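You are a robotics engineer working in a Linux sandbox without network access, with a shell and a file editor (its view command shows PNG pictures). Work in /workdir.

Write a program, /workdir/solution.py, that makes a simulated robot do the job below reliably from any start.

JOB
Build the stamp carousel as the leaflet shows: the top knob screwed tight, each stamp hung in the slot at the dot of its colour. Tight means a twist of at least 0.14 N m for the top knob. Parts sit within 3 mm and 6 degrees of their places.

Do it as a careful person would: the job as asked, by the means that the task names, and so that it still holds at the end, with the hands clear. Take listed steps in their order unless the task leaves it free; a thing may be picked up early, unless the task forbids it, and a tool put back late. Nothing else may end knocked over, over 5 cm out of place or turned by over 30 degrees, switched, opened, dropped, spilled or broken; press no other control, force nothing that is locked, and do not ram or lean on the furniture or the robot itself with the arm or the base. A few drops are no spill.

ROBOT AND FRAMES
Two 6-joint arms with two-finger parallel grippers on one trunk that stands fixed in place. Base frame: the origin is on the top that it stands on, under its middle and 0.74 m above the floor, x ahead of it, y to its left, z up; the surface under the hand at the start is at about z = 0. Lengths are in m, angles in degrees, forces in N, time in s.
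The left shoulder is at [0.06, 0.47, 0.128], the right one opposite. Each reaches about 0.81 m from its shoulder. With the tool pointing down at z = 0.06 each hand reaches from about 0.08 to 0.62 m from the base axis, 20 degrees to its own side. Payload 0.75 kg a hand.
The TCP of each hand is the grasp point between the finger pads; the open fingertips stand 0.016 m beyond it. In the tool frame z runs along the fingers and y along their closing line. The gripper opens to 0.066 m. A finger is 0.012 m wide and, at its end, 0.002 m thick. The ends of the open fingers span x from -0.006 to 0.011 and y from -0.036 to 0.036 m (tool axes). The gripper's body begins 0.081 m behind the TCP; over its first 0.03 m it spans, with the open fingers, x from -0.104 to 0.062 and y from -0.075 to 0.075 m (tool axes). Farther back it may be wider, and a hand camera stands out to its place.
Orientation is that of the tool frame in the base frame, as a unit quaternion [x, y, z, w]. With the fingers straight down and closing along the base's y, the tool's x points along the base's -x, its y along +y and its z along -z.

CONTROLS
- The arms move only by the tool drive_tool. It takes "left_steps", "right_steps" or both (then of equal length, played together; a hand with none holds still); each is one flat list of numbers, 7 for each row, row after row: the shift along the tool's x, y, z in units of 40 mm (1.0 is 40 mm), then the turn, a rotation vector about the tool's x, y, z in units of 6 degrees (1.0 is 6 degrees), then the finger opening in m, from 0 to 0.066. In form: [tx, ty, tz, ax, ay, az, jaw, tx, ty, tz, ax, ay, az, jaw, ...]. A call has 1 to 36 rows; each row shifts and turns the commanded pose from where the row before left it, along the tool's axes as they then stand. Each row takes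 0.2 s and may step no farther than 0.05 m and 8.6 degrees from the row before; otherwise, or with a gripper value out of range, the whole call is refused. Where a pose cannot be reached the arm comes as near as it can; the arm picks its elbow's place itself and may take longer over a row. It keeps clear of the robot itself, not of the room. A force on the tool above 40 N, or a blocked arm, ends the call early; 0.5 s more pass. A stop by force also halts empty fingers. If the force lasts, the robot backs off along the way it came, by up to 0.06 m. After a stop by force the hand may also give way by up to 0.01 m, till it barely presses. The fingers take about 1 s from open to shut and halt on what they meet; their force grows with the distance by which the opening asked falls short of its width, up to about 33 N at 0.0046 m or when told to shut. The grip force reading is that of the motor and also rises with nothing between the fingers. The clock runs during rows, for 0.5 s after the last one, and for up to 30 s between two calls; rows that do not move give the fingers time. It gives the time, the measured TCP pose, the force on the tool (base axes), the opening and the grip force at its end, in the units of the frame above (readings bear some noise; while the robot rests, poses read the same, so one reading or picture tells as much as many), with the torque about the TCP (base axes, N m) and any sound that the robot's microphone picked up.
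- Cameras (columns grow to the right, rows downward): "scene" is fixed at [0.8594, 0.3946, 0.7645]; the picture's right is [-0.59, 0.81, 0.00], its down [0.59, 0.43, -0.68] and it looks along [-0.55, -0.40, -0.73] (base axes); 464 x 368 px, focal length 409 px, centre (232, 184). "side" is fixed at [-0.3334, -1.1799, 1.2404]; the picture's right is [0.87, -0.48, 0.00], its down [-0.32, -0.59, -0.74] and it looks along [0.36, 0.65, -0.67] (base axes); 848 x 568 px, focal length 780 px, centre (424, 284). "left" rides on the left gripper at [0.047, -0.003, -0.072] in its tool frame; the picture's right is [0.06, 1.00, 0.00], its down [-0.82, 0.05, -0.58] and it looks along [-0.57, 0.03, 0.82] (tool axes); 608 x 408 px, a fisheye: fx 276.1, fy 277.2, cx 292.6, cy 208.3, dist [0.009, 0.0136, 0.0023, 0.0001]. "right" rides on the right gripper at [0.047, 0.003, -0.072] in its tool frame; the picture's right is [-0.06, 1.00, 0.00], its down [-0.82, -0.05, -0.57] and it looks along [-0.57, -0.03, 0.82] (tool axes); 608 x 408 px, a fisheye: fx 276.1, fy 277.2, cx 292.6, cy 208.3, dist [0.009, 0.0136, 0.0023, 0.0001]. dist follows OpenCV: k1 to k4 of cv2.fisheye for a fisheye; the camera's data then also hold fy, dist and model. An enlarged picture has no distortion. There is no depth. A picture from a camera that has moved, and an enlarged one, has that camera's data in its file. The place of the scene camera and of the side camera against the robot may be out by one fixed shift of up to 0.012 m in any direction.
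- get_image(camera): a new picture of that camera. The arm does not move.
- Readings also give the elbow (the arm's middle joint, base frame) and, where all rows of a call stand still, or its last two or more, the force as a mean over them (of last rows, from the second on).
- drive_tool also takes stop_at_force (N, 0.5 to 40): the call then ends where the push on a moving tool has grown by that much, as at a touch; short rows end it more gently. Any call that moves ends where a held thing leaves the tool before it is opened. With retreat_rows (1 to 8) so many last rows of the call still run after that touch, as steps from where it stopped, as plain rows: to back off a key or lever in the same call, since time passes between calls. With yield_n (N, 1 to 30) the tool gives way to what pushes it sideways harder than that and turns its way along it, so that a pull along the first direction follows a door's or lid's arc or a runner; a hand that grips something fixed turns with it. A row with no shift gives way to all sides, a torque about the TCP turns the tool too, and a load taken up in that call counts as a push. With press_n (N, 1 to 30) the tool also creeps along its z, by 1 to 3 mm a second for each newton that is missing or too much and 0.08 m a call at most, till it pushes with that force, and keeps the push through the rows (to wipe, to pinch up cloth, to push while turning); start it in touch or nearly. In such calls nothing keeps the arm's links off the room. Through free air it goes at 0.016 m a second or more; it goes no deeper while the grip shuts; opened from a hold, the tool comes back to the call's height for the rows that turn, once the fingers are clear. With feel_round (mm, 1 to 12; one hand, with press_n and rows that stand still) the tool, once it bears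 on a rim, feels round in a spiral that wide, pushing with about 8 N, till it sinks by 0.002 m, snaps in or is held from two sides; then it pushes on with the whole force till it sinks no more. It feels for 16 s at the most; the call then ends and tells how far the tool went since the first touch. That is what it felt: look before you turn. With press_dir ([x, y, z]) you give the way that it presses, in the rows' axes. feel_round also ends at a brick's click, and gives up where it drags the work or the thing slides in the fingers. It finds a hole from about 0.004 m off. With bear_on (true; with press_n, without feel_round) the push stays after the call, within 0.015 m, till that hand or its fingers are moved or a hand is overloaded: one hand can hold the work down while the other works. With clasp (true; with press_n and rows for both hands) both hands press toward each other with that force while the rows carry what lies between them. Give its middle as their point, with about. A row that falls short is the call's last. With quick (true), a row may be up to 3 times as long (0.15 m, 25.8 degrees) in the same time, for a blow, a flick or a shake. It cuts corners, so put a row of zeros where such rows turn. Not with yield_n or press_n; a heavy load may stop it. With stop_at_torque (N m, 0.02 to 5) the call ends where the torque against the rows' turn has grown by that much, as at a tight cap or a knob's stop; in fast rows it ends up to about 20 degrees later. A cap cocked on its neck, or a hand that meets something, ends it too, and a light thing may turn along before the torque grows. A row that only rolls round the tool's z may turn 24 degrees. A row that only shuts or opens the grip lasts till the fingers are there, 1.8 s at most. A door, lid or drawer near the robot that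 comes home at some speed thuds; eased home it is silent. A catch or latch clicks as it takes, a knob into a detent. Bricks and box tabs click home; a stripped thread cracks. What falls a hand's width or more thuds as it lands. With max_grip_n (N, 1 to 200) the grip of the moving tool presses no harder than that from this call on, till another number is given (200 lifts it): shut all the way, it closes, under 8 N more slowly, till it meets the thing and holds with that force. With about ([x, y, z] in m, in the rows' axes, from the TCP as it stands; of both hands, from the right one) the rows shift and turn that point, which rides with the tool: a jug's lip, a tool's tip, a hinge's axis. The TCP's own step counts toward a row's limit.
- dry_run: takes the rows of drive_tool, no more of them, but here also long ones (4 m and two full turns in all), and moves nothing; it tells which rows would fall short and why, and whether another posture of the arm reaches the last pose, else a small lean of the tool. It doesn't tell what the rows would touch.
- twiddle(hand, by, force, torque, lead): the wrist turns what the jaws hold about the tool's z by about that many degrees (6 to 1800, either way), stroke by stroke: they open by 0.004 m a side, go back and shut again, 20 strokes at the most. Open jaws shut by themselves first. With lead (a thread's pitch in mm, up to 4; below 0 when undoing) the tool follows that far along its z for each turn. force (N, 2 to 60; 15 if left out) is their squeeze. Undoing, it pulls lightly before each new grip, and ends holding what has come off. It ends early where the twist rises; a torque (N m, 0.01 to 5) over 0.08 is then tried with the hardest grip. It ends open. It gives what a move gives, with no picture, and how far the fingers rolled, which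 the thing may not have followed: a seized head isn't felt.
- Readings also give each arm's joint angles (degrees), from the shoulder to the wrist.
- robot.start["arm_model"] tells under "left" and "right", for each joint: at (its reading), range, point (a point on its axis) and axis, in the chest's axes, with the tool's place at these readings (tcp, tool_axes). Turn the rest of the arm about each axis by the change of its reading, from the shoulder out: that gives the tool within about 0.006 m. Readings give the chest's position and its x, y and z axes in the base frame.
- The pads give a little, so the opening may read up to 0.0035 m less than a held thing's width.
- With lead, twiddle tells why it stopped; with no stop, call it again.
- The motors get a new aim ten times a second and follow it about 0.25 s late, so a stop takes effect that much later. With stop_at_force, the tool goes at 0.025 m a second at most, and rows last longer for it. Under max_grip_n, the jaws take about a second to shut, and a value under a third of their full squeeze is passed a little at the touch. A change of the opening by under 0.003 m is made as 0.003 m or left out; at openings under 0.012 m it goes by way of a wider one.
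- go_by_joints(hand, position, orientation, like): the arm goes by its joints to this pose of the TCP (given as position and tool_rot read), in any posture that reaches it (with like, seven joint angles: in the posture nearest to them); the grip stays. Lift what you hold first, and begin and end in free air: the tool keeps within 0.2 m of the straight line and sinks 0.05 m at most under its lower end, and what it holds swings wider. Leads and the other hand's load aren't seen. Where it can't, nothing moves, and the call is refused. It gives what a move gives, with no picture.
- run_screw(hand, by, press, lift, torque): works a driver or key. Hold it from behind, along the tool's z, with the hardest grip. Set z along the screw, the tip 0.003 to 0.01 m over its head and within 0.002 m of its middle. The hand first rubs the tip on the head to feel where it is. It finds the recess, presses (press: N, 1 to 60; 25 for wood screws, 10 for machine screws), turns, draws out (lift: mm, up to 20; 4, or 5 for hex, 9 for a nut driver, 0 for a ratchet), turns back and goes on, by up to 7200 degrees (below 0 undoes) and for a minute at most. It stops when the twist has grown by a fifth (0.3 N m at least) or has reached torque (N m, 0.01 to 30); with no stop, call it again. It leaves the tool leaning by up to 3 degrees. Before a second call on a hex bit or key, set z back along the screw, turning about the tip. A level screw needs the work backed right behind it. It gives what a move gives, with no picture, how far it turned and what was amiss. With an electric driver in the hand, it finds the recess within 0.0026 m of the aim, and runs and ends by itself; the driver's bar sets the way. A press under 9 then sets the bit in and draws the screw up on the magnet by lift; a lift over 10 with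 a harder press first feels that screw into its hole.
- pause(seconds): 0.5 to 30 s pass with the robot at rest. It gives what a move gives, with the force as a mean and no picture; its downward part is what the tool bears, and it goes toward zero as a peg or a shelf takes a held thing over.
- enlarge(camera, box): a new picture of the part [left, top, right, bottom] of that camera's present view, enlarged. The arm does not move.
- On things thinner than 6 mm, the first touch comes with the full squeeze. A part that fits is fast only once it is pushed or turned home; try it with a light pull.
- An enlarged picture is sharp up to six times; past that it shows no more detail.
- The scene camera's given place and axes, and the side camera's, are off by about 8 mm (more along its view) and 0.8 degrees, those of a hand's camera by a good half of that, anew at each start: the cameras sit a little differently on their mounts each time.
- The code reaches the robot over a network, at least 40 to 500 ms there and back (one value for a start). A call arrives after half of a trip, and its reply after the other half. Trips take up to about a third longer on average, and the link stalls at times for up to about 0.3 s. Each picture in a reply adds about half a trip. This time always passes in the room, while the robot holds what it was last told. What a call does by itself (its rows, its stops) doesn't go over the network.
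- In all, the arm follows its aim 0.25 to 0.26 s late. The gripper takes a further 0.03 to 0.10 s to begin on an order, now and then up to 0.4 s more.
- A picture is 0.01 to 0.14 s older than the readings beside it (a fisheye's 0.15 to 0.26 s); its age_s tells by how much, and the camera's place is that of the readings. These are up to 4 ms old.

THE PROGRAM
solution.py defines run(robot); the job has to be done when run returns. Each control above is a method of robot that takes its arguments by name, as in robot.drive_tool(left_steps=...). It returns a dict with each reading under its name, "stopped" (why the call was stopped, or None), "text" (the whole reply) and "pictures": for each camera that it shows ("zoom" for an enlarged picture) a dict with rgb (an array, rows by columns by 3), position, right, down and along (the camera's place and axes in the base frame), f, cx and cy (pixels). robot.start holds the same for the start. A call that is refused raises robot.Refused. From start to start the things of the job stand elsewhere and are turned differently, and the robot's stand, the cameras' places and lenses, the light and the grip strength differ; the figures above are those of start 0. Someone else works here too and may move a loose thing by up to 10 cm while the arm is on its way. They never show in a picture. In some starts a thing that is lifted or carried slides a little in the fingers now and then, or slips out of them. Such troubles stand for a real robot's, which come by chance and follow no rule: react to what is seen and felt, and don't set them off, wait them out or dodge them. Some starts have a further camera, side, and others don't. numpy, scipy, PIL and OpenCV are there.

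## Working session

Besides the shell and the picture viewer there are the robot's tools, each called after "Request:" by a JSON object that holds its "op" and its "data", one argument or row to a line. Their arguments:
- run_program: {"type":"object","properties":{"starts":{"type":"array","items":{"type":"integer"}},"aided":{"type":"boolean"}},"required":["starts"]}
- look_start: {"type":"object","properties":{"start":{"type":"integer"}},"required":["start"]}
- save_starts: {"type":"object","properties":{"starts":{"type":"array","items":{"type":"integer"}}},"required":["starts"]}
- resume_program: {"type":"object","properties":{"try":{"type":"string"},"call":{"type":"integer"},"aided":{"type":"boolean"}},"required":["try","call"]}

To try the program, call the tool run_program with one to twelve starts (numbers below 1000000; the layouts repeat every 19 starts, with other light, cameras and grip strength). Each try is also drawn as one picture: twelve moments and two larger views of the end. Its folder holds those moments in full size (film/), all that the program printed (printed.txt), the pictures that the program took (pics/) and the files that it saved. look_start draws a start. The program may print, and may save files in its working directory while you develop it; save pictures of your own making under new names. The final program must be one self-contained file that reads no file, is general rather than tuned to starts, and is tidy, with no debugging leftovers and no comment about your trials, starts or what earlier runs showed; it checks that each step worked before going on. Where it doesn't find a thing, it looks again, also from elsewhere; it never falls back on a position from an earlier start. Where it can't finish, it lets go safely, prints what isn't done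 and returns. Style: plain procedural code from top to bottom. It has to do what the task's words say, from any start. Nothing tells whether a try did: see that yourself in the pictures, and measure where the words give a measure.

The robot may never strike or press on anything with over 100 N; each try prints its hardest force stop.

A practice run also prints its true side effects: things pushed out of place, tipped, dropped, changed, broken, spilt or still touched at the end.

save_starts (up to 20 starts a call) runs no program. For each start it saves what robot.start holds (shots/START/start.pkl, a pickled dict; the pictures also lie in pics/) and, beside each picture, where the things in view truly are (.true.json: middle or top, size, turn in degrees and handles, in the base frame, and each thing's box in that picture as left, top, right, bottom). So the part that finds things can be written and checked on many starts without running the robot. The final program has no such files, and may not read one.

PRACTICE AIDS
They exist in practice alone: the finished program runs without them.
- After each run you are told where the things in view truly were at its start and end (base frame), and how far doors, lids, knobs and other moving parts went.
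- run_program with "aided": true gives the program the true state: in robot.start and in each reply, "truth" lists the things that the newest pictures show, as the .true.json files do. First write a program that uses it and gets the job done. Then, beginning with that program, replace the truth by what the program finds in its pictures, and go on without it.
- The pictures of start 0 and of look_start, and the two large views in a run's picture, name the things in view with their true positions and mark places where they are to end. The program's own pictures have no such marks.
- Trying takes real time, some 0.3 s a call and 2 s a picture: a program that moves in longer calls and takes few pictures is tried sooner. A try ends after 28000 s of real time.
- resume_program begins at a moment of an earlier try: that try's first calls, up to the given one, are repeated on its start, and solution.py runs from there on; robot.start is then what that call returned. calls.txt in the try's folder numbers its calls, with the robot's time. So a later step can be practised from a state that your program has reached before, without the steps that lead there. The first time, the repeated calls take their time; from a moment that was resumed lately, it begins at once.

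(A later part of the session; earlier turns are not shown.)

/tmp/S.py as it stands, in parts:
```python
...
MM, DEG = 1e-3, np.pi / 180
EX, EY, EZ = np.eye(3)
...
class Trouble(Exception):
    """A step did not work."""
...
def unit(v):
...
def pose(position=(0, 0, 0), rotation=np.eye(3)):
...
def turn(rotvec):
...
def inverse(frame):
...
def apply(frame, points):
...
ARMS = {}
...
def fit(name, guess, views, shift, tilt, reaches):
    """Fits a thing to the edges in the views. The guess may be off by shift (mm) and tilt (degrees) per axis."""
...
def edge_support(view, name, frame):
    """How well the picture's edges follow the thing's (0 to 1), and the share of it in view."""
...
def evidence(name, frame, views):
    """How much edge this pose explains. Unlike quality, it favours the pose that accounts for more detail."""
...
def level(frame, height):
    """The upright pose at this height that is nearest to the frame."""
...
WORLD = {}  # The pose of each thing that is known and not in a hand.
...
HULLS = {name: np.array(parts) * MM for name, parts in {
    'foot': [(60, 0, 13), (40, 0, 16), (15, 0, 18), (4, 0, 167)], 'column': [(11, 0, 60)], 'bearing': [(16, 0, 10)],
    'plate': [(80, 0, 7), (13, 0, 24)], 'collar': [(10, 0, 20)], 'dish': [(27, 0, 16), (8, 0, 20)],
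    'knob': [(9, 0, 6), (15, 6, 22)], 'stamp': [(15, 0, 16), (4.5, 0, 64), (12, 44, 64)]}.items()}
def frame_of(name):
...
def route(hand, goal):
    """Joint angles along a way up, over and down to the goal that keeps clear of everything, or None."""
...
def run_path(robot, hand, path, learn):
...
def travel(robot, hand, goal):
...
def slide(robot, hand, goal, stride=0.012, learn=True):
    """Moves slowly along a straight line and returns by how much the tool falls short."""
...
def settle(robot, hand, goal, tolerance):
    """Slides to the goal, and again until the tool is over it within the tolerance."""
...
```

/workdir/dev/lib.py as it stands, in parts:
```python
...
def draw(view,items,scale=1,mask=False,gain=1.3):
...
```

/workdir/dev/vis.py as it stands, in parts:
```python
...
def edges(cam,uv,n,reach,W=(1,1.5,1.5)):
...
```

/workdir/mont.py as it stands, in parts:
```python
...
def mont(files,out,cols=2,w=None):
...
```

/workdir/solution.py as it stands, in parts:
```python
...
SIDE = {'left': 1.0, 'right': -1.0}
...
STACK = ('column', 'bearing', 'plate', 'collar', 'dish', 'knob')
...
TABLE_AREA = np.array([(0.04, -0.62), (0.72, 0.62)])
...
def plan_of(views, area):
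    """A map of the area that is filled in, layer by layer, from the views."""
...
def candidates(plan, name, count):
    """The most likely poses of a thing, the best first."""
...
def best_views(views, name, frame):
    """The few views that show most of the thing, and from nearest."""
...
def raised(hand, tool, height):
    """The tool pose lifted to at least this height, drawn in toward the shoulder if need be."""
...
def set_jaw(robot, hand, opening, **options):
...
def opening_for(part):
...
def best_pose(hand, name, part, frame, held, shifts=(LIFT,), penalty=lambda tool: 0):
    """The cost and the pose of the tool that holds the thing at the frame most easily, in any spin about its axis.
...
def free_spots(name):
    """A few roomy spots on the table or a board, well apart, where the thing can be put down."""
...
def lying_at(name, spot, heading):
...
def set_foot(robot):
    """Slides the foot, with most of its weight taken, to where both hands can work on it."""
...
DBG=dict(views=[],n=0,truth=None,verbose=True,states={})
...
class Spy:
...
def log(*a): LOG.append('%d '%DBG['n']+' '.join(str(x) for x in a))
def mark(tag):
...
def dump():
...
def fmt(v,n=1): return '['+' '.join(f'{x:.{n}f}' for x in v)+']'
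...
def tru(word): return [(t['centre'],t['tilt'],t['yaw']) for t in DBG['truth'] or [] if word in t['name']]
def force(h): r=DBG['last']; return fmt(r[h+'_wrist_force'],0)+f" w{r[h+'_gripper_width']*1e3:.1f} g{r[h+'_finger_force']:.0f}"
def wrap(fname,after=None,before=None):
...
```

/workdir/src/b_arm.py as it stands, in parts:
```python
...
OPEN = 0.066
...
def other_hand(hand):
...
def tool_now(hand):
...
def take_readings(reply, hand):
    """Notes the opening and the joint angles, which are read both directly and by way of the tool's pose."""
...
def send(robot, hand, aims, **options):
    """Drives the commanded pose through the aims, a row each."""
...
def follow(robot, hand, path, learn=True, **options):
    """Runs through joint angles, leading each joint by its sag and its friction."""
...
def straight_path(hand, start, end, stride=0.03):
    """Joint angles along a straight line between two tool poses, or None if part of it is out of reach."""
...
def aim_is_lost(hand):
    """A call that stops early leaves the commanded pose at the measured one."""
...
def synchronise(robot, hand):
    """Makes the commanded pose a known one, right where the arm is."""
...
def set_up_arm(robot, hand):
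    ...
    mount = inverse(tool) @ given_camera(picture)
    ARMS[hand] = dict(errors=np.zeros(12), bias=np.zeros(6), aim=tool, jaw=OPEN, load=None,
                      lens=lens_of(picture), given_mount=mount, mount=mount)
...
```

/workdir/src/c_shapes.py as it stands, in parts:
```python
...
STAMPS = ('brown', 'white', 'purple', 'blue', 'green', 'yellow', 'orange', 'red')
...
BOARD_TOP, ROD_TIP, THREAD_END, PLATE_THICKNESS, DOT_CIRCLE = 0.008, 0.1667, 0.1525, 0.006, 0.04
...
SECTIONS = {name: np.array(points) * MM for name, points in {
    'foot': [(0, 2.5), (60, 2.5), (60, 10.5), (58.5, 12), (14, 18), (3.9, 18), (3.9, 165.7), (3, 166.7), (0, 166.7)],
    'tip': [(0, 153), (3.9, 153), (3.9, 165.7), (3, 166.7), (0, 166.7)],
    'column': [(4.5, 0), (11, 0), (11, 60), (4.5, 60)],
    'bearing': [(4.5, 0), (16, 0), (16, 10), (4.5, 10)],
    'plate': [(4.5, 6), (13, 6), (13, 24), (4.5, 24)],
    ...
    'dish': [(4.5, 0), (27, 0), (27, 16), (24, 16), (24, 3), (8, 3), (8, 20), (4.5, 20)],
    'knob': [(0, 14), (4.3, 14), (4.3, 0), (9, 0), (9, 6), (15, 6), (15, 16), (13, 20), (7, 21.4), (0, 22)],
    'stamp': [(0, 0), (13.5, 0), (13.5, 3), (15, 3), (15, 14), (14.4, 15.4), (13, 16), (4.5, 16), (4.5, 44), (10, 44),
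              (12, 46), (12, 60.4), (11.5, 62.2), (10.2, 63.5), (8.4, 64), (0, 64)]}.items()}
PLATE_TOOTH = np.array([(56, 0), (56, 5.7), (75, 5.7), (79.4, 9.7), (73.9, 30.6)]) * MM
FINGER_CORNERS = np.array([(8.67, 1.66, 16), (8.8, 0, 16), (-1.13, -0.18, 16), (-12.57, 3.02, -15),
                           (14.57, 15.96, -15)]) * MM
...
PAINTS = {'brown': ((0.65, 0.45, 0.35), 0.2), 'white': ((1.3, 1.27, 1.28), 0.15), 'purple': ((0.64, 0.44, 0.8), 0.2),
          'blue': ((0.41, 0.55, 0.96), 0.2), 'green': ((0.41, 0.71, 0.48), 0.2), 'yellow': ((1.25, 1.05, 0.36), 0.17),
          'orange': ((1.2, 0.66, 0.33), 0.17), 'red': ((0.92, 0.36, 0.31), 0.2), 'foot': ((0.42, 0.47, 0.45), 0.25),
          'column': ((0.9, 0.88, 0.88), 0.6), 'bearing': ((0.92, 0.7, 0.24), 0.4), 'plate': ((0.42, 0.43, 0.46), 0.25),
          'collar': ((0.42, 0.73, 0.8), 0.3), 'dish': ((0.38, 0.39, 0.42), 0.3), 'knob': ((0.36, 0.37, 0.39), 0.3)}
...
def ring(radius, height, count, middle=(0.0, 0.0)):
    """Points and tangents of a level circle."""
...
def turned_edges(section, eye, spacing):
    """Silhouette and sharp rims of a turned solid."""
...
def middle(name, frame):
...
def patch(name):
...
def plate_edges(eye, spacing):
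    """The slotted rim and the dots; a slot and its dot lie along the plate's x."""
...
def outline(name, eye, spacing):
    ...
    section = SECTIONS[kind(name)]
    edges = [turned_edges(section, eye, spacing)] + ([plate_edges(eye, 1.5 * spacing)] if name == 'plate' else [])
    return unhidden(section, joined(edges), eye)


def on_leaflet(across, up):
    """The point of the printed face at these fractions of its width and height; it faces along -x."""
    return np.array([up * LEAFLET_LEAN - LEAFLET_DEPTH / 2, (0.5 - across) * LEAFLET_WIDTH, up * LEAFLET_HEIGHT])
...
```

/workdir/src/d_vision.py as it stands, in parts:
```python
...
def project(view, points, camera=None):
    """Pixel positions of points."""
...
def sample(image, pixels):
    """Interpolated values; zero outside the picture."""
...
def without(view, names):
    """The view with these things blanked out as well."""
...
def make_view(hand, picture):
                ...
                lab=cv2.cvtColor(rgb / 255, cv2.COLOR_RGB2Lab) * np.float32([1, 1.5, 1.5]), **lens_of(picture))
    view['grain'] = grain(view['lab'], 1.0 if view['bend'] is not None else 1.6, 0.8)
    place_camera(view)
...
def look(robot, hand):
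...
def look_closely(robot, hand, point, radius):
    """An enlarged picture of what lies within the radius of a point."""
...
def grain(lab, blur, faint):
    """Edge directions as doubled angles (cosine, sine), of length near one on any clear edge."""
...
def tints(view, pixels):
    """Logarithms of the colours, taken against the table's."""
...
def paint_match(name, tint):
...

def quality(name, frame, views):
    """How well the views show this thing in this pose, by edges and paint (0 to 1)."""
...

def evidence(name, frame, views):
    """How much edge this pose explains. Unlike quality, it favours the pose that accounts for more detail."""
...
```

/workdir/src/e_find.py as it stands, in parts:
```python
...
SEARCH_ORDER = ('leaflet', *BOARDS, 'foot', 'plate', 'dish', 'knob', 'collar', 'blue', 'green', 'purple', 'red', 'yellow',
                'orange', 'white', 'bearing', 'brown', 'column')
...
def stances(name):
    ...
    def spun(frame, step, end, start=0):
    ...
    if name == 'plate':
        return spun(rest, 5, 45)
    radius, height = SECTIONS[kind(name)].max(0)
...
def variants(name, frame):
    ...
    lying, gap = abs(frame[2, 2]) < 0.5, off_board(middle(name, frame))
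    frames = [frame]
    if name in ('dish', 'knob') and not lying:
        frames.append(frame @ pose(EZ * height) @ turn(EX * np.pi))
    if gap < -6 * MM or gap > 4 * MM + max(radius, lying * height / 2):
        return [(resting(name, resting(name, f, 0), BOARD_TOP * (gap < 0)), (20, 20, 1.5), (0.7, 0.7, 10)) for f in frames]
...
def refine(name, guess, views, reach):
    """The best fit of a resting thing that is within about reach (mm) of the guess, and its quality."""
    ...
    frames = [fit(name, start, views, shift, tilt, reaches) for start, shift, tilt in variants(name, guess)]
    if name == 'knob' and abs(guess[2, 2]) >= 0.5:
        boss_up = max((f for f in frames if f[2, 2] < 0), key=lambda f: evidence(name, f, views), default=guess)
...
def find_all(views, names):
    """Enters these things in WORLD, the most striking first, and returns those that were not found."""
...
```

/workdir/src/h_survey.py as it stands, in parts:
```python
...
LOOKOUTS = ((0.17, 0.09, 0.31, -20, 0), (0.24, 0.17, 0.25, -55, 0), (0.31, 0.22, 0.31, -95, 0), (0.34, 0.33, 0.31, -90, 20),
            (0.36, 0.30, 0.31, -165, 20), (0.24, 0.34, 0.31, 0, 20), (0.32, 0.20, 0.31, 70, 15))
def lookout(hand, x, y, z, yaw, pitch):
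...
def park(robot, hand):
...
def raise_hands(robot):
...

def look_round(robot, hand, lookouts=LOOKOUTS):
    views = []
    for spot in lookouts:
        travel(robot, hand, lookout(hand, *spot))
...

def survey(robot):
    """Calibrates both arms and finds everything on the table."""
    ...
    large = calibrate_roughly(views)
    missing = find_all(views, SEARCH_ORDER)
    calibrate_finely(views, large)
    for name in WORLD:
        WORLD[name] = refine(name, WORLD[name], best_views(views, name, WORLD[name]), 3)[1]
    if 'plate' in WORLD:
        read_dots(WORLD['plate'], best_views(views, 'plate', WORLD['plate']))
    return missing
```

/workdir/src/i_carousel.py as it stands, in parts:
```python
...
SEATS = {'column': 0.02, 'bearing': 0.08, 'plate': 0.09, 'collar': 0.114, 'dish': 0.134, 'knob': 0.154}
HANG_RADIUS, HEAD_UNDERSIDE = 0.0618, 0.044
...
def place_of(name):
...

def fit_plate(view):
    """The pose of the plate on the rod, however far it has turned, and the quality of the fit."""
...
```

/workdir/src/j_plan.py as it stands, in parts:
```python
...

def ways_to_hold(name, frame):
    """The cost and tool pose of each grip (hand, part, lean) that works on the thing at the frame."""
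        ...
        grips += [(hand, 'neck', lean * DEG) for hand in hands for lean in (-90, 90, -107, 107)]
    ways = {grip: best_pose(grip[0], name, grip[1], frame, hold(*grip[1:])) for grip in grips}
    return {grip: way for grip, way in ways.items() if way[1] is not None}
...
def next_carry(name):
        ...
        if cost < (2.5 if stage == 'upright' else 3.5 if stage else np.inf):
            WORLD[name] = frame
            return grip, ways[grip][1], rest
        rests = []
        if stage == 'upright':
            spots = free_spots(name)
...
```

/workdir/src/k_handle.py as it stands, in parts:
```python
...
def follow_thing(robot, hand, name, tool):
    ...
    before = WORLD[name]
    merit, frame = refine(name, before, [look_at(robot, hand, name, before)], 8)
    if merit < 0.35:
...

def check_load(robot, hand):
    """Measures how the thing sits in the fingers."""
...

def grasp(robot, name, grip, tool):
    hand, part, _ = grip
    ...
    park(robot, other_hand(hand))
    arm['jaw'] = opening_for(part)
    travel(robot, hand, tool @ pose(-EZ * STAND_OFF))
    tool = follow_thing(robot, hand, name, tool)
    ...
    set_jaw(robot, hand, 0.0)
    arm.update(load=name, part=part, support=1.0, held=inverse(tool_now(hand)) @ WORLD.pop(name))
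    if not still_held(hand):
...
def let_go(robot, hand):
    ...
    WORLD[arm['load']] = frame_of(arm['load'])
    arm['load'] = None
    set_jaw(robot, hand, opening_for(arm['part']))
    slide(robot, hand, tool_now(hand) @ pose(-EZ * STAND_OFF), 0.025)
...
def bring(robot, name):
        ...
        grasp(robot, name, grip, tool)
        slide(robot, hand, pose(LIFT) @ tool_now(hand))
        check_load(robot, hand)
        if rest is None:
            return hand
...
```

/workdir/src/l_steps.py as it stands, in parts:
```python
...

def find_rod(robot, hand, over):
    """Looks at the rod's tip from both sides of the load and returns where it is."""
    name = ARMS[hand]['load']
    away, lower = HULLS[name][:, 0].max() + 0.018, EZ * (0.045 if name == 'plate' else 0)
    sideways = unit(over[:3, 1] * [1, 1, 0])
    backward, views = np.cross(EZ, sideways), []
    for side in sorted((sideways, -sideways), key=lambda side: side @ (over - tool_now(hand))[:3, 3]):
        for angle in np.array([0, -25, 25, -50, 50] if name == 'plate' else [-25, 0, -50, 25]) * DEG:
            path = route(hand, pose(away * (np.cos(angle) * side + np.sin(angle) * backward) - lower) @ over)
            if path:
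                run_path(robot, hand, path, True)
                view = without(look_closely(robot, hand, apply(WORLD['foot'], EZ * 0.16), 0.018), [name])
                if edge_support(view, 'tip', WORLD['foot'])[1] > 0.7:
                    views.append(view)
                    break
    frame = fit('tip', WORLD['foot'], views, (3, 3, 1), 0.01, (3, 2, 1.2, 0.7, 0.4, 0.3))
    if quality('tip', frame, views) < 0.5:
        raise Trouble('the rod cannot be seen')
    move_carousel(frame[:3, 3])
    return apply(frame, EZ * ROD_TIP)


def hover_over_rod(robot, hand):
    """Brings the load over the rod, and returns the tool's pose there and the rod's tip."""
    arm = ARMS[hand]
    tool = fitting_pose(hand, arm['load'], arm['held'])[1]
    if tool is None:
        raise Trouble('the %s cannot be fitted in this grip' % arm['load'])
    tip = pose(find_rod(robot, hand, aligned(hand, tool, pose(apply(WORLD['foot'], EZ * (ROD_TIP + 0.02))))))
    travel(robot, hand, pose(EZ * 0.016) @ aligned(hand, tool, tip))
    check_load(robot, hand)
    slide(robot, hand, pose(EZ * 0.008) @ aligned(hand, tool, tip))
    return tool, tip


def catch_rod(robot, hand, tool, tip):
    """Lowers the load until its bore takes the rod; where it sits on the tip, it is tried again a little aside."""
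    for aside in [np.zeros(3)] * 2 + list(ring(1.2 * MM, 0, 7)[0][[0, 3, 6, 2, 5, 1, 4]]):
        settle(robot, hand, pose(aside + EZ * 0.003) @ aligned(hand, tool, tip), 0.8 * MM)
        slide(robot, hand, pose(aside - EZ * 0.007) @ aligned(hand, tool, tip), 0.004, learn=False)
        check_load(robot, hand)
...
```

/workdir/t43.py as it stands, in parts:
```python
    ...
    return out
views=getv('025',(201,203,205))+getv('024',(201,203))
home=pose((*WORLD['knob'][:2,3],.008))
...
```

View /tmp/a.png

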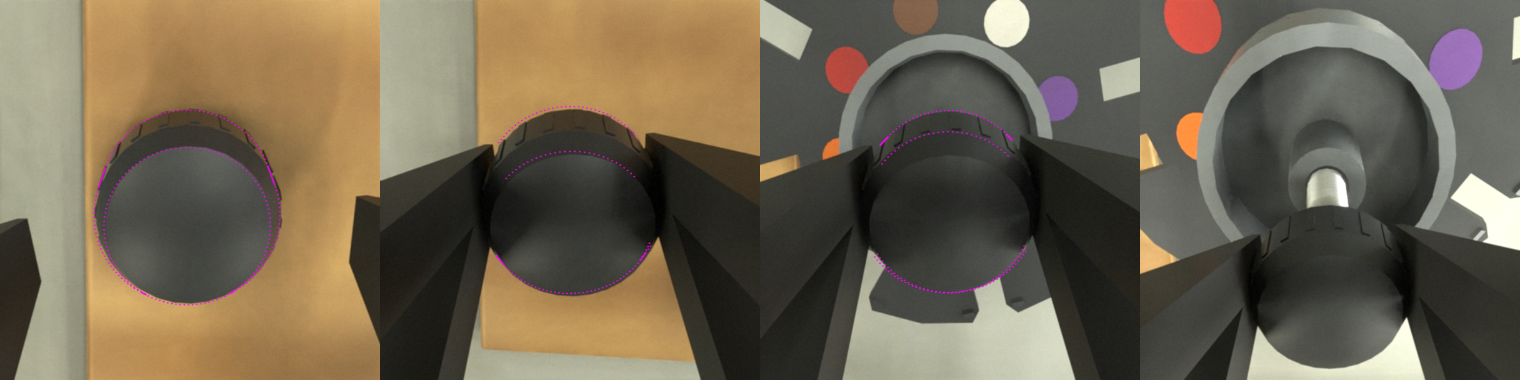

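```bash
cd /workdir && cat > /tmp/e.py <<'E'
from dev.ed import *
sub('c_shapes.py',"""    edges = [turned_edges(section, eye, spacing)] + ([plate_edges(eye, 1.5 * spacing)] if name == 'plate' else [])
""","""    edges = [turned_edges(section, eye, spacing)]
    if name == 'plate':
        edges.append(plate_edges(eye, 1.5 * spacing))
    if name == 'knob':
        edges.append(ring(0.015, 0.016, max(16, int(0.094 / spacing))))
""")
E
PYTHONPATH=. python /tmp/e.py; cat > t46.py <<'E'
exec(open('t43.py').read().split('views=getv')[0])
ims=[]
for d,c0,cs in (('024',209,(209,)),('026_start23',197,(197,203))):
    getv(d,(c0,)); held=ARMS['right']['held']
    for c in cs:
        v=dict(getv(d,(c,))[0],camera=ARMS['right']['mount']); pads=pose(apply(held,EZ*.011))
        for tip in (-20,-14,-8,-4,0,4,8,14):
            s=pads@turn(EY*tip*DEG)@inverse(pads)@held
            f=fit('knob',s,[v],(4,.7,4),.1,(3,2,1.2,.7,.5)); print(d,c,tip,(apply(f,EZ*.011)-pads[:3,3])/MM,round(edge_support(v,'knob',f)[0],2),round(evidence('knob',f,[v])))
            if tip==0: ims.append(draw(v,[('knob',f)],gain=3))
mont(ims,'/tmp/a.png',3,608)
E
python t46.py
```

```text
024 209 -20 [ 1.65 -0.47 -3.3 ] 0.62 97
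024 209 -14 [ 1.78 -0.41 -3.66] 0.69 116
024 209 -8 [ 0.87 -0.46 -2.59] 0.6 76
024 209 -4 [ 0.53 -0.46 -2.11] 0.64 79
024 209 0 [ 0.35 -0.43 -1.88] 0.81 104
024 209 4 [ 1.55 -0.4  -3.1 ] 0.5 47
024 209 8 [ 0.57 -0.39 -2.21] 0.56 57
024 209 14 [ 1.1  -0.05 -3.33] 0.41 33
026_start23 197 -20 [ 0.44  0.29 -1.15] 0.67 109
026_start23 197 -14 [ 0.88  0.32 -1.88] 0.86 171
026_start23 197 -8 [ 2.5   0.37 -3.64] 0.67 87
026_start23 197 -4 [-0.31  0.27 -0.31] 0.66 83
026_start23 197 0 [-0.45  0.29 -0.14] 0.85 110
026_start23 197 4 [ 0.85  0.29 -1.59] 0.51 48
026_start23 197 8 [-0.35  0.24 -0.41] 0.58 59
026_start23 197 14 [-0.39 -0.07 -1.02] 0.41 33
026_start23 203 -20 [ 0.45  0.37 -1.14] 0.36 37
026_start23 203 -14 [ 0.69  0.12 -1.72] 0.32 31
026_start23 203 -8 [-0.03  0.28 -0.81] 0.35 28
026_start23 203 -4 [-0.31  0.31 -0.39] 0.39 35
026_start23 203 0 [-0.43  0.32 -0.21] 0.45 42
026_start23 203 4 [-0.46  0.24 -0.15] 0.31 18
026_start23 203 8 [-0.36  0.25 -0.27] 0.29 13
026_start23 203 14 [-0.01  0.21 -0.76] 0.22 3
```

View /tmp/a.png

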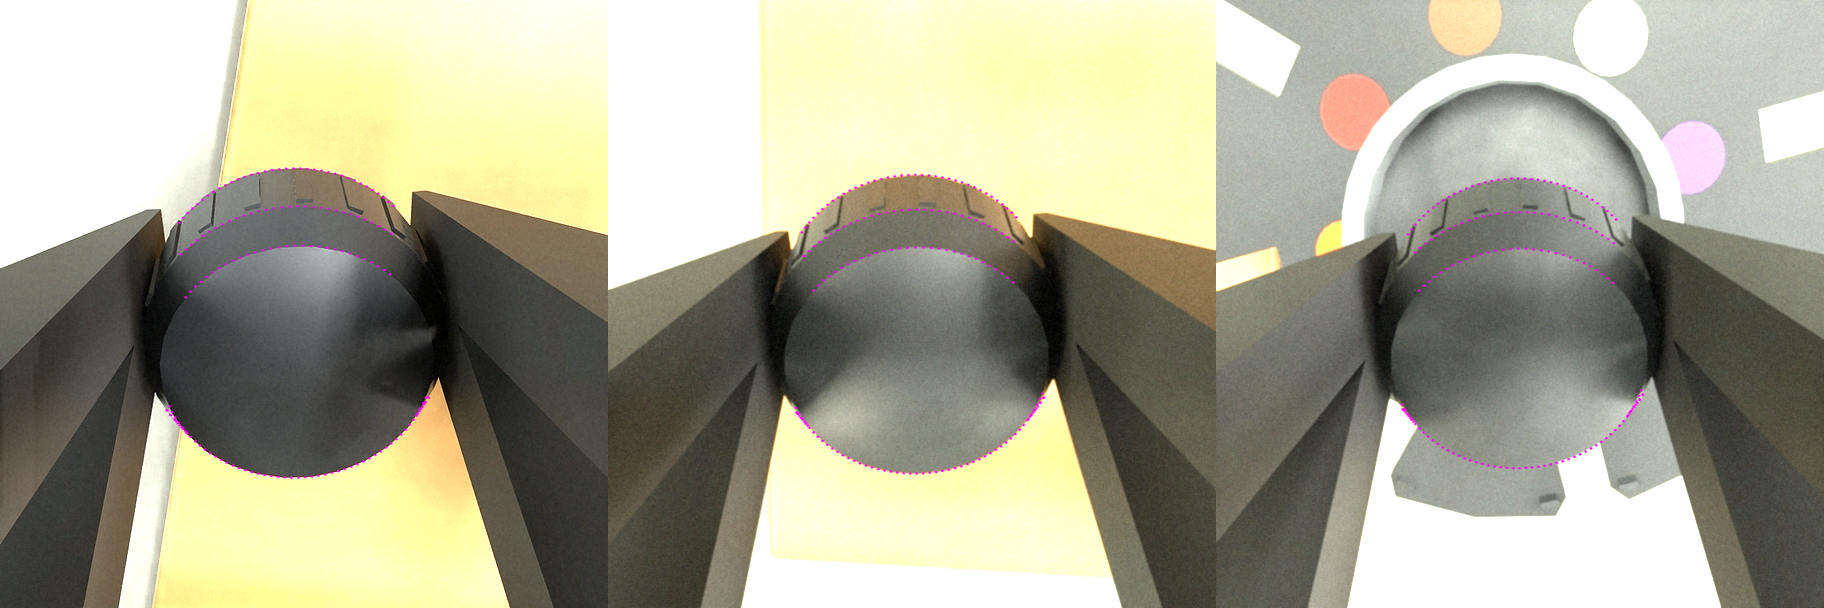

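```bash
cd /workdir && cat > /tmp/e.py <<'E'
from dev.ed import *
sub('c_shapes.py',"(9, 6), (15, 6), (15, 16), (13, 20), (7, 21.4), (0, 22)]","(9, 6.2), (15.1, 6.2), (15.1, 16.1), (13, 20.2),\n             (7, 21.5), (0, 22)]")
sub('c_shapes.py',"ring(0.015, 0.016, max","ring(*section[6], max")
sub('c_shapes.py',"(8.4, 64), (0, 64)]}.items()}\n","(8.4, 64), (0, 64)]}.items()}\nSECTIONS['head'] = np.vstack([(0, 0.044), SECTIONS['stamp'][9:]])\n")
sub('d_vision.py',"grain(view['lab'], 1.0 if view['bend'] is not None else 1.6, 0.8)","grain(view['lab'], *((1.6, 0.5) if view['bend'] is None else (1.0, 0.8)))")
cut('d_vision.py',"def quality(","def evidence(",'''def quality(name, frame, views, shape=None):
    """How well the views show this thing, or this part of its shape, in this pose, by edges and paint (0 to 1)."""
    total = weights = 0.0
    for view in views:
        support, share = edge_support(view, shape or name, frame)
        if name in PAINTS and share > 0:
            pixels = project(view, apply(frame, patch(name)))
            seen = sample(view['clear'], pixels) > 0.9
            support *= 0.2 + 0.8 * np.percentile(paint_match(name, tints(view, pixels[seen])), 60) if seen.any() else 0.6
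        total, weights = total + support * share, weights + share
    return total / max(weights, 0.4)


''')
cut('k_handle.py',"def check_load(","def grasp(",'''def measure_load(robot, hand):
    """Measures how the thing sits in the fingers, and tells whether it could be made out."""
    arm = ARMS[hand]
    name = arm['load']
    if not still_held(hand):
        raise Trouble('the %s is not in the fingers' % name)
    view = dict(look_at(robot, hand, name, frame_of(name)), camera=arm['mount'])

    def fitted(start):
        frame = fit(name, start, [view], (2, 0.7, 2), (2, 4, 4), (3, 2, 1.2, 0.7, 0.5))
        return edge_support(view, name, frame)[0], frame

    support, held = fitted(arm['held'])
    if support < 0.75:
        slipped = max(map(fitted, slips(hand)), key=lambda pair: pair[0])
        support, held = slipped if slipped[0] > support + 0.1 else (support, held)
    if support > 0.35:
        arm['held'] = held
    return support > 0.35


def check_load(robot, hand):
    if not measure_load(robot, hand):
        raise Trouble('the %s sits badly in the fingers' % ARMS[hand]['load'])


''')
sub('k_handle.py',"arm.update(load=name, part=part, support=1.0, held=inverse(tool_now(hand)) @ WORLD.pop(name))","arm.update(load=name, part=part, source=WORLD[name], held=inverse(tool_now(hand)) @ WORLD.pop(name))")
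sub('k_handle.py',"    check_load(robot, hand)\n    tool = aligned(hand, tool, rest)","    measure_load(robot, hand)\n    tool = aligned(hand, tool, rest)")
sub('k_handle.py',"    arm['load'] = None\n    set_jaw","    arm.update(load=None, way_out=[])\n    set_jaw")
sub('b_arm.py',"jaw=OPEN, load=None,","jaw=OPEN, load=None, way_out=[],")
# things that do not rest on the table or a board
sub('e_find.py',"""    frames = [frame]
    if name in ('dish', 'knob') and not lying:""","""    frames = [frame]
    if middle(name, frame)[2] > 0.06:
        return [(frame, (4, 4, 4), 4)]
    if name in ('dish', 'knob') and not lying:""")
sub('e_find.py',"        return spun(rest, 5, 45)","        return spun(pose(EZ * SEATS[name]) if name in FITTED else rest, 5, 45)")
sub('e_find.py',"    if name == 'knob' and abs(guess[2, 2]) >= 0.5:","    if name == 'knob' and len(frames) > 1 and abs(guess[2, 2]) >= 0.5:")
cut('i_carousel.py',"def fit_plate(",None,'''def fit_plate(guess, views):
    """The pose of the plate on the rod, however far it has turned."""
    fits = [fit('plate', guess @ turn(EZ * angle * DEG), views, (8, 8, 2), (0.7, 0.7, 10), (8, 5, 3, 2, 1.2, 0.7))
            for angle in (0, -15, 15)]
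    plate = max(fits, key=lambda frame: evidence('plate', frame, views))
    misses = dot_misses(plate, views)
    turned = np.argmin([sum(misses[k, (SLOTS[name] + step) % 8] for k, name in enumerate(STAMPS)) for step in range(8)])
    return plate @ turn(EZ * turned * 45 * DEG)


def base_part():
    """The part by which the carousel is best seen from above."""
    return 'plate' if 'plate' in FITTED else 'foot'


def locate_carousel(guess, views):
    """Fits the carousel near the guess and notes where it is. Returns its base part's pose, or None."""
    name = base_part()
    hiding = FITTED[3:] if name == 'plate' else FITTED
    if np.linalg.norm(guess[:3, 3] - WORLD[name][:3, 3]) > 0.01:
        hiding = []
    views = [without(view, hiding + [arm['load'] for arm in ARMS.values() if arm['load']]) for view in views]
    frame = fit_plate(guess, views) if name == 'plate' else fit(name, guess, views, (10, 10, 1.5), 0.5, (8, 5, 3, 2, 1.2, 0.7))
    supports, shares = np.transpose([edge_support(view, name, frame) for view in views])
    if supports @ shares < 0.45 * max(shares.sum(), 0.1):
        return None
    WORLD[name] = level(frame, WORLD[name][2, 3])
    move_carousel(frame[:3, 3])
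    return frame


def check_carousel(robot, hand):
    frame = locate_carousel(WORLD[base_part()], [look(robot, hand)])
    if frame is None:
        raise Trouble('the carousel is not where it was')
    return frame


def seen_on_carousel(name, views):
    """The part's pose if the views show it on the rod or in its slot, else None."""
    place = place_of(name)
    if name in STAMPS:
        shape, guesses = 'head', [place @ pose(EX * out * MM) for out in (0, 5, 10, 15)]
    else:
        shape, guesses = name, [pose(EZ * rise) @ place for rise in np.arange(0, ROD_TIP - place[2, 3], 0.005)]
    fits = [fit(shape, guess, views, (1, 1, 4) if shape == name else (4, 4, 0.7), 1.5, (3, 2, 1.2, 0.7)) for guess in guesses]
    frame = max(fits, key=lambda frame: quality(name, frame, views, shape))
    return frame if quality(name, frame, views, shape) > 0.3 else None


def is_seated(name, frame):
    """Whether the part, seen in this pose, is in its place."""
    height = EZ * HEAD_UNDERSIDE * (name in STAMPS)
    miss = apply(frame, height) - apply(place_of(name), height)
    return np.linalg.norm(miss[:2]) < 2.4 * MM and abs(miss[2]) < 2.5 * MM


''')
cut('l_steps.py',"def find_rod(",None,'''def find_rod(robot, hand, over):
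    """Looks at the rod's tip from both sides of the load and returns where it is."""
    name = ARMS[hand]['load']
    away, lower = HULLS[name][:, 0].max() + 0.018, EZ * (0.045 if name == 'plate' else 0)
    sideways = unit(over[:3, 1] * [1, 1, 0])
    toward_camera, views = np.cross(EZ, sideways), []
    for side in sorted((sideways, -sideways), key=lambda side: side @ (over - tool_now(hand))[:3, 3]):
        for angle in np.array([0, -25, 25, -50, 50] if name == 'plate' else [-25, 0, -50, 25]) * DEG:
            path = route(hand, pose(away * (np.cos(angle) * side + np.sin(angle) * toward_camera) - lower) @ over)
            if path:
                run_path(robot, hand, path, True)
                view = without(look_closely(robot, hand, apply(WORLD['foot'], EZ * 0.16), 0.018), [name])
                if edge_support(view, 'tip', WORLD['foot'])[1] > 0.7:
                    views.append(view)
                    break
    frame = fit('tip', WORLD['foot'], views, (3, 3, 1 if len(views) > 1 else 0.1), 0.01, (3, 2, 1.2, 0.7, 0.4, 0.3))
    if quality('tip', frame, views) < 0.5:
        raise Trouble('the rod is not where it was')
    move_carousel(frame[:3, 3])
    return apply(frame, EZ * ROD_TIP)


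def hover_over_rod(robot, hand):
    """Brings the load over the rod, and returns the tool's pose there and the rod's tip."""
    arm = ARMS[hand]
    tool = fitting_pose(hand, arm['load'], arm['held'])[1]
    if tool is None:
        raise Trouble('the %s cannot be fitted in this grip' % arm['load'])
    tip = pose(find_rod(robot, hand, aligned(hand, tool, pose(apply(WORLD['foot'], EZ * (ROD_TIP + 0.02))))))
    travel(robot, hand, pose(EZ * 0.016) @ aligned(hand, tool, tip))
    check_load(robot, hand)
    slide(robot, hand, pose(EZ * 0.008) @ aligned(hand, tool, tip))
    arm['way_out'] = [pose(EZ * 0.02) @ aligned(hand, tool, tip)]
    return tool, tip


def load_height(hand):
    return frame_of(ARMS[hand]['load'])[2, 3]


def catch_rod(robot, hand, tool, tip):
    """Lowers the load until its bore takes the rod; where it sits on the tip, it is tried again a little aside."""
    for aside in [np.zeros(3)] * 2 + list(ring(1.2 * MM, 0, 7)[0][[0, 3, 6, 2, 5, 1, 4]]):
        settle(robot, hand, pose(aside + EZ * 0.003) @ aligned(hand, tool, tip), 0.8 * MM)
        slide(robot, hand, pose(aside - EZ * 0.007) @ aligned(hand, tool, tip), 0.004, learn=False)
        check_load(robot, hand)
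        if load_height(hand) < tip[2, 3] - 0.0032:
            return
        slide(robot, hand, pose(aside + EZ * 0.007) @ aligned(hand, tool, tip), learn=False)
    raise Trouble('the %s does not go over the rod' % ARMS[hand]['load'])


def lower_on_rod(robot, hand, tool, tip, height, enough):
    """Lowers the load along the rod toward a height, until it is low enough; where it catches, the hand feels round."""
    arm = ARMS[hand]
    for _ in range(5):
        if load_height(hand) < enough:
            return
        path = straight_path(hand, tool_now(hand), aligned(hand, tool, pose((*tip[:2, 3], height))), 0.006)
        if path is None:
            break
        if follow(robot, hand, path, False, stop_at_force=14)['stopped']:
            aim_is_lost(hand)
        check_load(robot, hand)
        if load_height(hand) >= enough:
            send(robot, hand, [arm['aim']] * 3, press_n=5, feel_round=2, press_dir=(-tool_now(hand)[2, :3]).tolist())
            synchronise(robot, hand)
            check_load(robot, hand)
            if load_height(hand) < THREAD_END - 0.003:
                tip[:2, 3] = frame_of(arm['load'])[:2, 3]
    raise Trouble('the %s sticks on the rod' % arm['load'])


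def inspect(robot, hand, name):
    """Looks at a part that has been let go on the carousel, and counts it as fitted if it is in its place."""
    if name != 'plate':
        check_carousel(robot, hand)
    note_part(name, [look_at(robot, hand, name, WORLD[name])])


def thread_on(robot, name):
    """Slips a part over the rod and lowers it onto the one below."""
    hand = bring(robot, name)
    tool, tip = hover_over_rod(robot, hand)
    catch_rod(robot, hand, tool, tip)
    lower_on_rod(robot, hand, tool, tip, THREAD_END - 0.008, THREAD_END - 0.0025)
    lower_on_rod(robot, hand, tool, tip, SEATS[name] - 0.002, SEATS[name] + 0.006)
    let_go(robot, hand)
    inspect(robot, hand, name)


def screw_on(robot, name):
    pass


def slide_into_slot(robot, hand, tool, stops):
    """Takes the held stamp along its slot, through stops of (distance from its place, rise, whether to look first)."""
    name = ARMS[hand]['load']
    for out, rise, look_first in stops:
        if look_first:
            check_load(robot, hand)
            height = check_carousel(robot, hand)[2, 3]
            place = pose(EZ * (height - SEATS['plate'])) @ place_of(name)
            ARMS[hand]['way_out'] = [pose(EZ * 0.008 + place[:3, 0] * run) @ aligned(hand, tool, place)
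                                     for run in (min(out + 0.003, SLOT_RUN), SLOT_RUN)]
        slide(robot, hand, pose(EZ * rise + place[:3, 0] * out) @ aligned(hand, tool, place), learn=out > 0.02)
    let_go(robot, hand)
    inspect(robot, hand, name)


def hang(robot, name):
    """Slides a stamp's neck into the slot at its dot. A stamp that hangs too far out is pushed on."""
    last_stops = [(0.01, 0.007, False), (-0.0005, 0.006, False), (-0.0005, -0.002, True)]
    if is_on_carousel(name):
        ways = {grip: way for grip, way in ways_to_hold(name, WORLD[name], [EZ * 0.008]).items() if abs(grip[2]) < 45 * DEG}
        grip = cheapest(ways, ways)[1]
        if grip is None:
            raise Trouble('there is no way to take the %s stamp' % name)
        grasp(robot, name, grip, ways[grip][1])
        slide(robot, grip[0], pose(EZ * 0.006) @ tool_now(grip[0]), learn=False)
        slide_into_slot(robot, grip[0], ways[grip][1], [(-0.001, 0.005, True), (-0.001, -0.002, True)])
        return
    hand = bring(robot, name)
    tool = fitting_pose(hand, name, ARMS[hand]['held'])[1]
    if tool is None:
        raise Trouble('the %s stamp cannot be hung in this grip' % name)
    travel(robot, hand, pose(EZ * 0.008 + place_of(name)[:3, 0] * SLOT_RUN) @ tool)
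    slide_into_slot(robot, hand, tool, [(0.028, 0.008, True), (0.02, 0.008, True)] + last_stops)


''')
cut('i_carousel.py',"def is_seated(",None,'''def is_on_carousel(name):
    return name in WORLD and middle(name, WORLD[name])[2] > 0.048 and \\
        np.linalg.norm((WORLD[name] - WORLD['foot'])[:2, 3]) < (0.085 if name in STAMPS else 0.006)


def note_part(name, views):
    """Notes where on the carousel the views show the part, and counts it as fitted if that is its place."""
    frame = seen_on_carousel(name, views)
    if frame is None:
        if is_on_carousel(name):
            del WORLD[name]
        return
    WORLD[name] = frame
    height = EZ * HEAD_UNDERSIDE * (name in STAMPS)
    miss = apply(frame, height) - apply(place_of(name), height)
    if np.linalg.norm(miss[:2]) < 2.4 * MM and abs(miss[2]) < 2.5 * MM:
        WORLD[name] = level(frame, frame[2, 3])
        FITTED.append(name)
        move_carousel(WORLD['foot'][:3, 3])


''')
sub('i_carousel.py',"""    fits = [fit(shape, guess, views, (1, 1, 4)""","""    if name == 'plate':
        guesses = [guess @ turn(EZ * angle * DEG) for guess in guesses[::2] for angle in range(0, 45, 9)]
    fits = [fit(shape, guess, views, (1, 1, 4)""")
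sub('i_carousel.py',"""    return frame if quality(name, frame, views, shape) > 0.3 else None""","""    if quality(name, frame, views, shape) < 0.3:
        return None
    return fit_plate(frame, views) if name == 'plate' else frame""")
sub('j_plan.py',"def ways_to_hold(name, frame):","def ways_to_hold(name, frame, shifts=(LIFT,)):")
sub('j_plan.py',"frame, hold(*grip[1:])) for grip","frame, hold(*grip[1:]), shifts) for grip")
cut('h_survey.py',"def look_round(","def survey(",'''def look_round(robot, hand, variation=0):
    """Pictures of the hand's half of the table; each variation takes them from other places."""
    park(robot, other_hand(hand))
    views, shift = [], np.array([0.04, -0.04, 0, 25, 5]) * (0, 1, -1)[variation % 3]
    for spot in LOOKOUTS:
        path = route(hand, lookout(hand, *(spot + shift)))
        if path:
            run_path(robot, hand, path, True)
            views.append(look(robot, hand))
    park(robot, hand)
    return views


''')
sub('h_survey.py',"    missing = find_all(views, SEARCH_ORDER)\n","    find_all(views, SEARCH_ORDER)\n")
cut('h_survey.py',"    if 'plate' in WORLD:\n        read_dots",None,"\n\n")
sub('k_handle.py',"""        slide(robot, hand, pose(LIFT) @ tool_now(hand))
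        check_load(robot, hand)
""","""        slide(robot, hand, pose(LIFT) @ tool_now(hand))
        check_load(robot, hand)
""")
sub('k_handle.py',"""    WORLD[name] = frame
    if np.linalg.norm(middle""","""    WORLD[name] = frame
    if name == 'plate' and not SLOTS:
        read_dots(frame, [view])
    if np.linalg.norm(middle""")
sub('k_handle.py',"    merit, frame = refine(name, before, [look_at(robot, hand, name, before)], 8)","    view = look_at(robot, hand, name, before)\n    merit, frame = refine(name, before, [view], 8)")
E
PYTHONPATH=. python /tmp/e.py; grep -n "read_dots" src/*.py
```

```text
src/i_carousel.py:36:def read_dots(plate, views):
src/k_handle.py:20:        read_dots(frame, [view])
```

```bash
cd /workdir
cat > /tmp/e.py <<'E'
from dev.ed import *
sub('k_handle.py',"""    if name == 'plate' and not SLOTS:
        read_dots(frame, [view])
""","")
sub('k_handle.py',"    view = look_at(robot, hand, name, before)\n    merit, frame = refine(name, before, [view], 8)","    merit, frame = refine(name, before, [look_at(robot, hand, name, before)], 8)")
cut('i_carousel.py',"def read_dots(","def fit_plate(",'''def read_dots(views):
    """Notes which slot is whose. Until all its dots have been seen, the plate counts as not found."""
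    misses = dot_misses(WORLD['plate'], best_views(views, 'plate', WORLD['plate']))
    if misses.any(0).all():
        SLOTS.update(zip(STAMPS, linear_sum_assignment(misses)[1]))
    else:
        del WORLD['plate']


''')
cut('h_survey.py',"    for name in WORLD:\n        WORLD[name] = refine",None,'''    for name in WORLD:
        WORLD[name] = refine(name, WORLD[name], best_views(views, name, WORLD[name]), 3)[1]
    if 'plate' in WORLD:
        read_dots(views)


def review(views, current):
    """Checks each thing against new pictures and looks for those that have gone; current is the part in work."""
    base = base_part()
    if 'foot' in WORLD and locate_carousel(WORLD[base], views) is None:
        guesses = candidates(plan_of(views, TABLE_AREA), base, 4)
        if not any(locate_carousel(guess, best_views(views, base, guess)) is not None for guess in guesses):
            return False
    if 'foot' in WORLD and current != 'foot' and current not in FITTED and (current in STACK or 'plate' in FITTED):
        note_part(current, best_views(views, current, place_of(current)))
    for name in [name for name in STACK + STAMPS if name in WORLD and name not in FITTED and not is_on_carousel(name)]:
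        showing = best_views(views, name, WORLD[name])
        if showing and np.linalg.norm(showing[0]['camera'][:2, 3] - WORLD[name][:2, 3]) < 0.25:
            merit, WORLD[name] = refine(name, WORLD[name], showing, 5)
            if merit < 0.3:
                del WORLD[name]
    missing = [name for name in SEARCH_ORDER if name not in WORLD]
    find_all(views, missing)
    if 'plate' in WORLD and 'plate' not in FITTED and not is_on_carousel('plate') and 'plate' in missing:
        read_dots(views)
    return all(name in WORLD for name in ('foot', current))


def look_again(robot, current, variation):
    """Looks over the table, first on the side where the part was, until the carousel and the part are found."""
    views, side = [], LAST_SEEN.get(current, (0, 1))[1]
    for hand in sorted(SIDE, key=lambda hand: -SIDE[hand] * side):
        views += look_round(robot, hand, variation)
        if review(views, current):
            return
    raise Trouble('the %s cannot be found' % ('carousel' if current in WORLD else current))


''')
sub('h_survey.py',"    views, side = [], LAST_SEEN.get(current, (0, 1))[1]\n    for hand in sorted(SIDE, key=lambda hand: -SIDE[hand] * side):","    views = []\n    for hand in sorted(SIDE, key=lambda hand: -ARMS[hand]['last used']):")
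sub('h_survey.py',"first on the side where the part was,","first with the hand that worked last,")
sub('b_arm.py',"jaw=OPEN, load=None, way_out=[],","jaw=OPEN, load=None, way_out=[], busy=False,")
sub('h_survey.py',"-ARMS[hand]['last used']","not ARMS[hand]['busy']")
sub('k_handle.py',"    arm['jaw'] = opening_for(part)\n","    arm.update(jaw=opening_for(part), busy=True)\n    ARMS[other_hand(hand)]['busy'] = False\n")
open('/workdir/src/m_run.py','w').write('''# ---------------------------------------------------------------- the job

def set_aside(robot, hand):
    """Puts the load down on the nearest free spot that its grip allows, or where it came from."""
    arm = ARMS[hand]
    name = arm['load']
    if name == 'foot':
        slide(robot, hand, pose(-EZ * frame_of(name)[2, 3]) @ tool_now(hand), learn=False)
        let_go(robot, hand)
        return
    spots = sorted(free_spots(name), key=lambda spot: np.linalg.norm(spot - tool_now(hand)[:3, 3]))
    rests = [pose(spot) for spot in spots] + [arm['source']]
    rests += [lying_at(name, spot, heading) for spot in spots[:4] for heading in np.arange(8) * 45 * DEG if name != 'plate']
    for rest in rests:
        tool = best_pose(hand, name, arm['part'], rest, arm['held'])[1]
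        if tool is not None and route(hand, pose(LIFT) @ tool):
            put_down(robot, hand, rest)
            return
    put_down(robot, hand, arm['source'])


def free_hands(robot):
    """Backs out of the work, puts down what is held and takes both hands out of the way."""
    for hand, arm in ARMS.items():
        if arm['load'] and not still_held(hand):
            arm.update(load=None, way_out=[])
            set_jaw(robot, hand, opening_for(arm['part']))
            slide(robot, hand, raised(hand, tool_now(hand), tool_now(hand)[2, 3] + 0.03))
        while arm['way_out']:
            slide(robot, hand, arm['way_out'].pop(0), learn=False)
        if arm['load']:
            set_aside(robot, hand)
        arm['jaw'] = OPEN
        park(robot, hand)


def carry_out(robot, name):
    """Does the leaflet's step for one part. After a mishap it frees the hands, looks again and starts afresh."""
    step = hang if name in STAMPS else screw_on if name == 'knob' else thread_on
    for attempt in range(7):
        try:
            if attempt or name not in WORLD or 'foot' not in WORLD:
                free_hands(robot)
                look_again(robot, name, attempt)
            if 'dish' not in FITTED and (attempt or not FITTED) and not is_on_carousel(name):
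                set_foot(robot)
            if name not in FITTED:
                step(robot, name)
            if name in FITTED:
                return True
            print('The %s is not in its place yet.' % name)
        except (Trouble, robot.Refused) as trouble:
            print('Trying again:', trouble)
    return False


def run(robot):
    try:
        raise_hands(robot)
        survey(robot)
        if all(carry_out(robot, name) for name in STACK):
            for name in STAMPS:
                carry_out(robot, name)
        free_hands(robot)
    except (Trouble, robot.Refused) as trouble:
        print('Stopped:', trouble)
    undone = [name for name in STACK + STAMPS if name not in FITTED]
    print('Not fitted: ' + ', '.join(undone) if undone else 'The carousel is built.')
''')
E
PYTHONPATH=. python /tmp/e.py
cat > probe/p4.py <<'E'
_print=print
def print(*a): log('PRINT',*a); DBG.setdefault('said',[]).append(' '.join(str(x) for x in a))
wrap('carry_out',lambda *a: None,lambda robot,name: mark(name))
wrap('note_part',lambda out,pre,name,views: log('  noted',name,name in FITTED,fmt((middle(name,WORLD[name])-middle(name,place_of(name)))/MM) if name in WORLD else None,'sup %.2f'%DBG['sup']))
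wrap('review',lambda out,pre,*a: log('  review',out,'missing',[n for n in SEARCH_ORDER if n not in WORLD]))
def screw_on(robot,name):
    hand=bring(robot,'knob'); tool,tip=hover_over_rod(robot,hand); mark('hover')
    def rep(t):
        look_closely(robot,hand,tip[:3,3],0.03); log(t,fmt(frame_of('knob')[:3,3]/MM),tru('knob'),tru('foot'),tru('plate'),force(hand),fmt(DBG['last'][hand+'_torque'],2),'q6 %.0f'%(ARMS[hand]['q'][5]/DEG))
    rep('over')
    settle(robot,hand,pose(EZ*0.003)@aligned(hand,tool,tip),0.8*MM)
    slide(robot,hand,pose(-EZ*0.007)@aligned(hand,tool,tip),0.004,learn=False); rep('down')
    for by in (360,720,1800,1800):
        r=robot.twiddle(hand=hand,by=by,lead=1.25,torque=0.2); take_readings(r,hand); rep('twiddled')
        if 'nothing' in str(r['stopped']): break
    raise SystemError
_run=run
def run(robot):
    try: _run(Spy(robot))
    except Exception as e: log(traceback.format_exc()[-700:]); _print(repr(e))
    finally: dump(); _print(' | '.join(DBG.get('said',[]))[:600])
E
python mk.py p4; python -c "
import solution"
```

```text
(no output)
```

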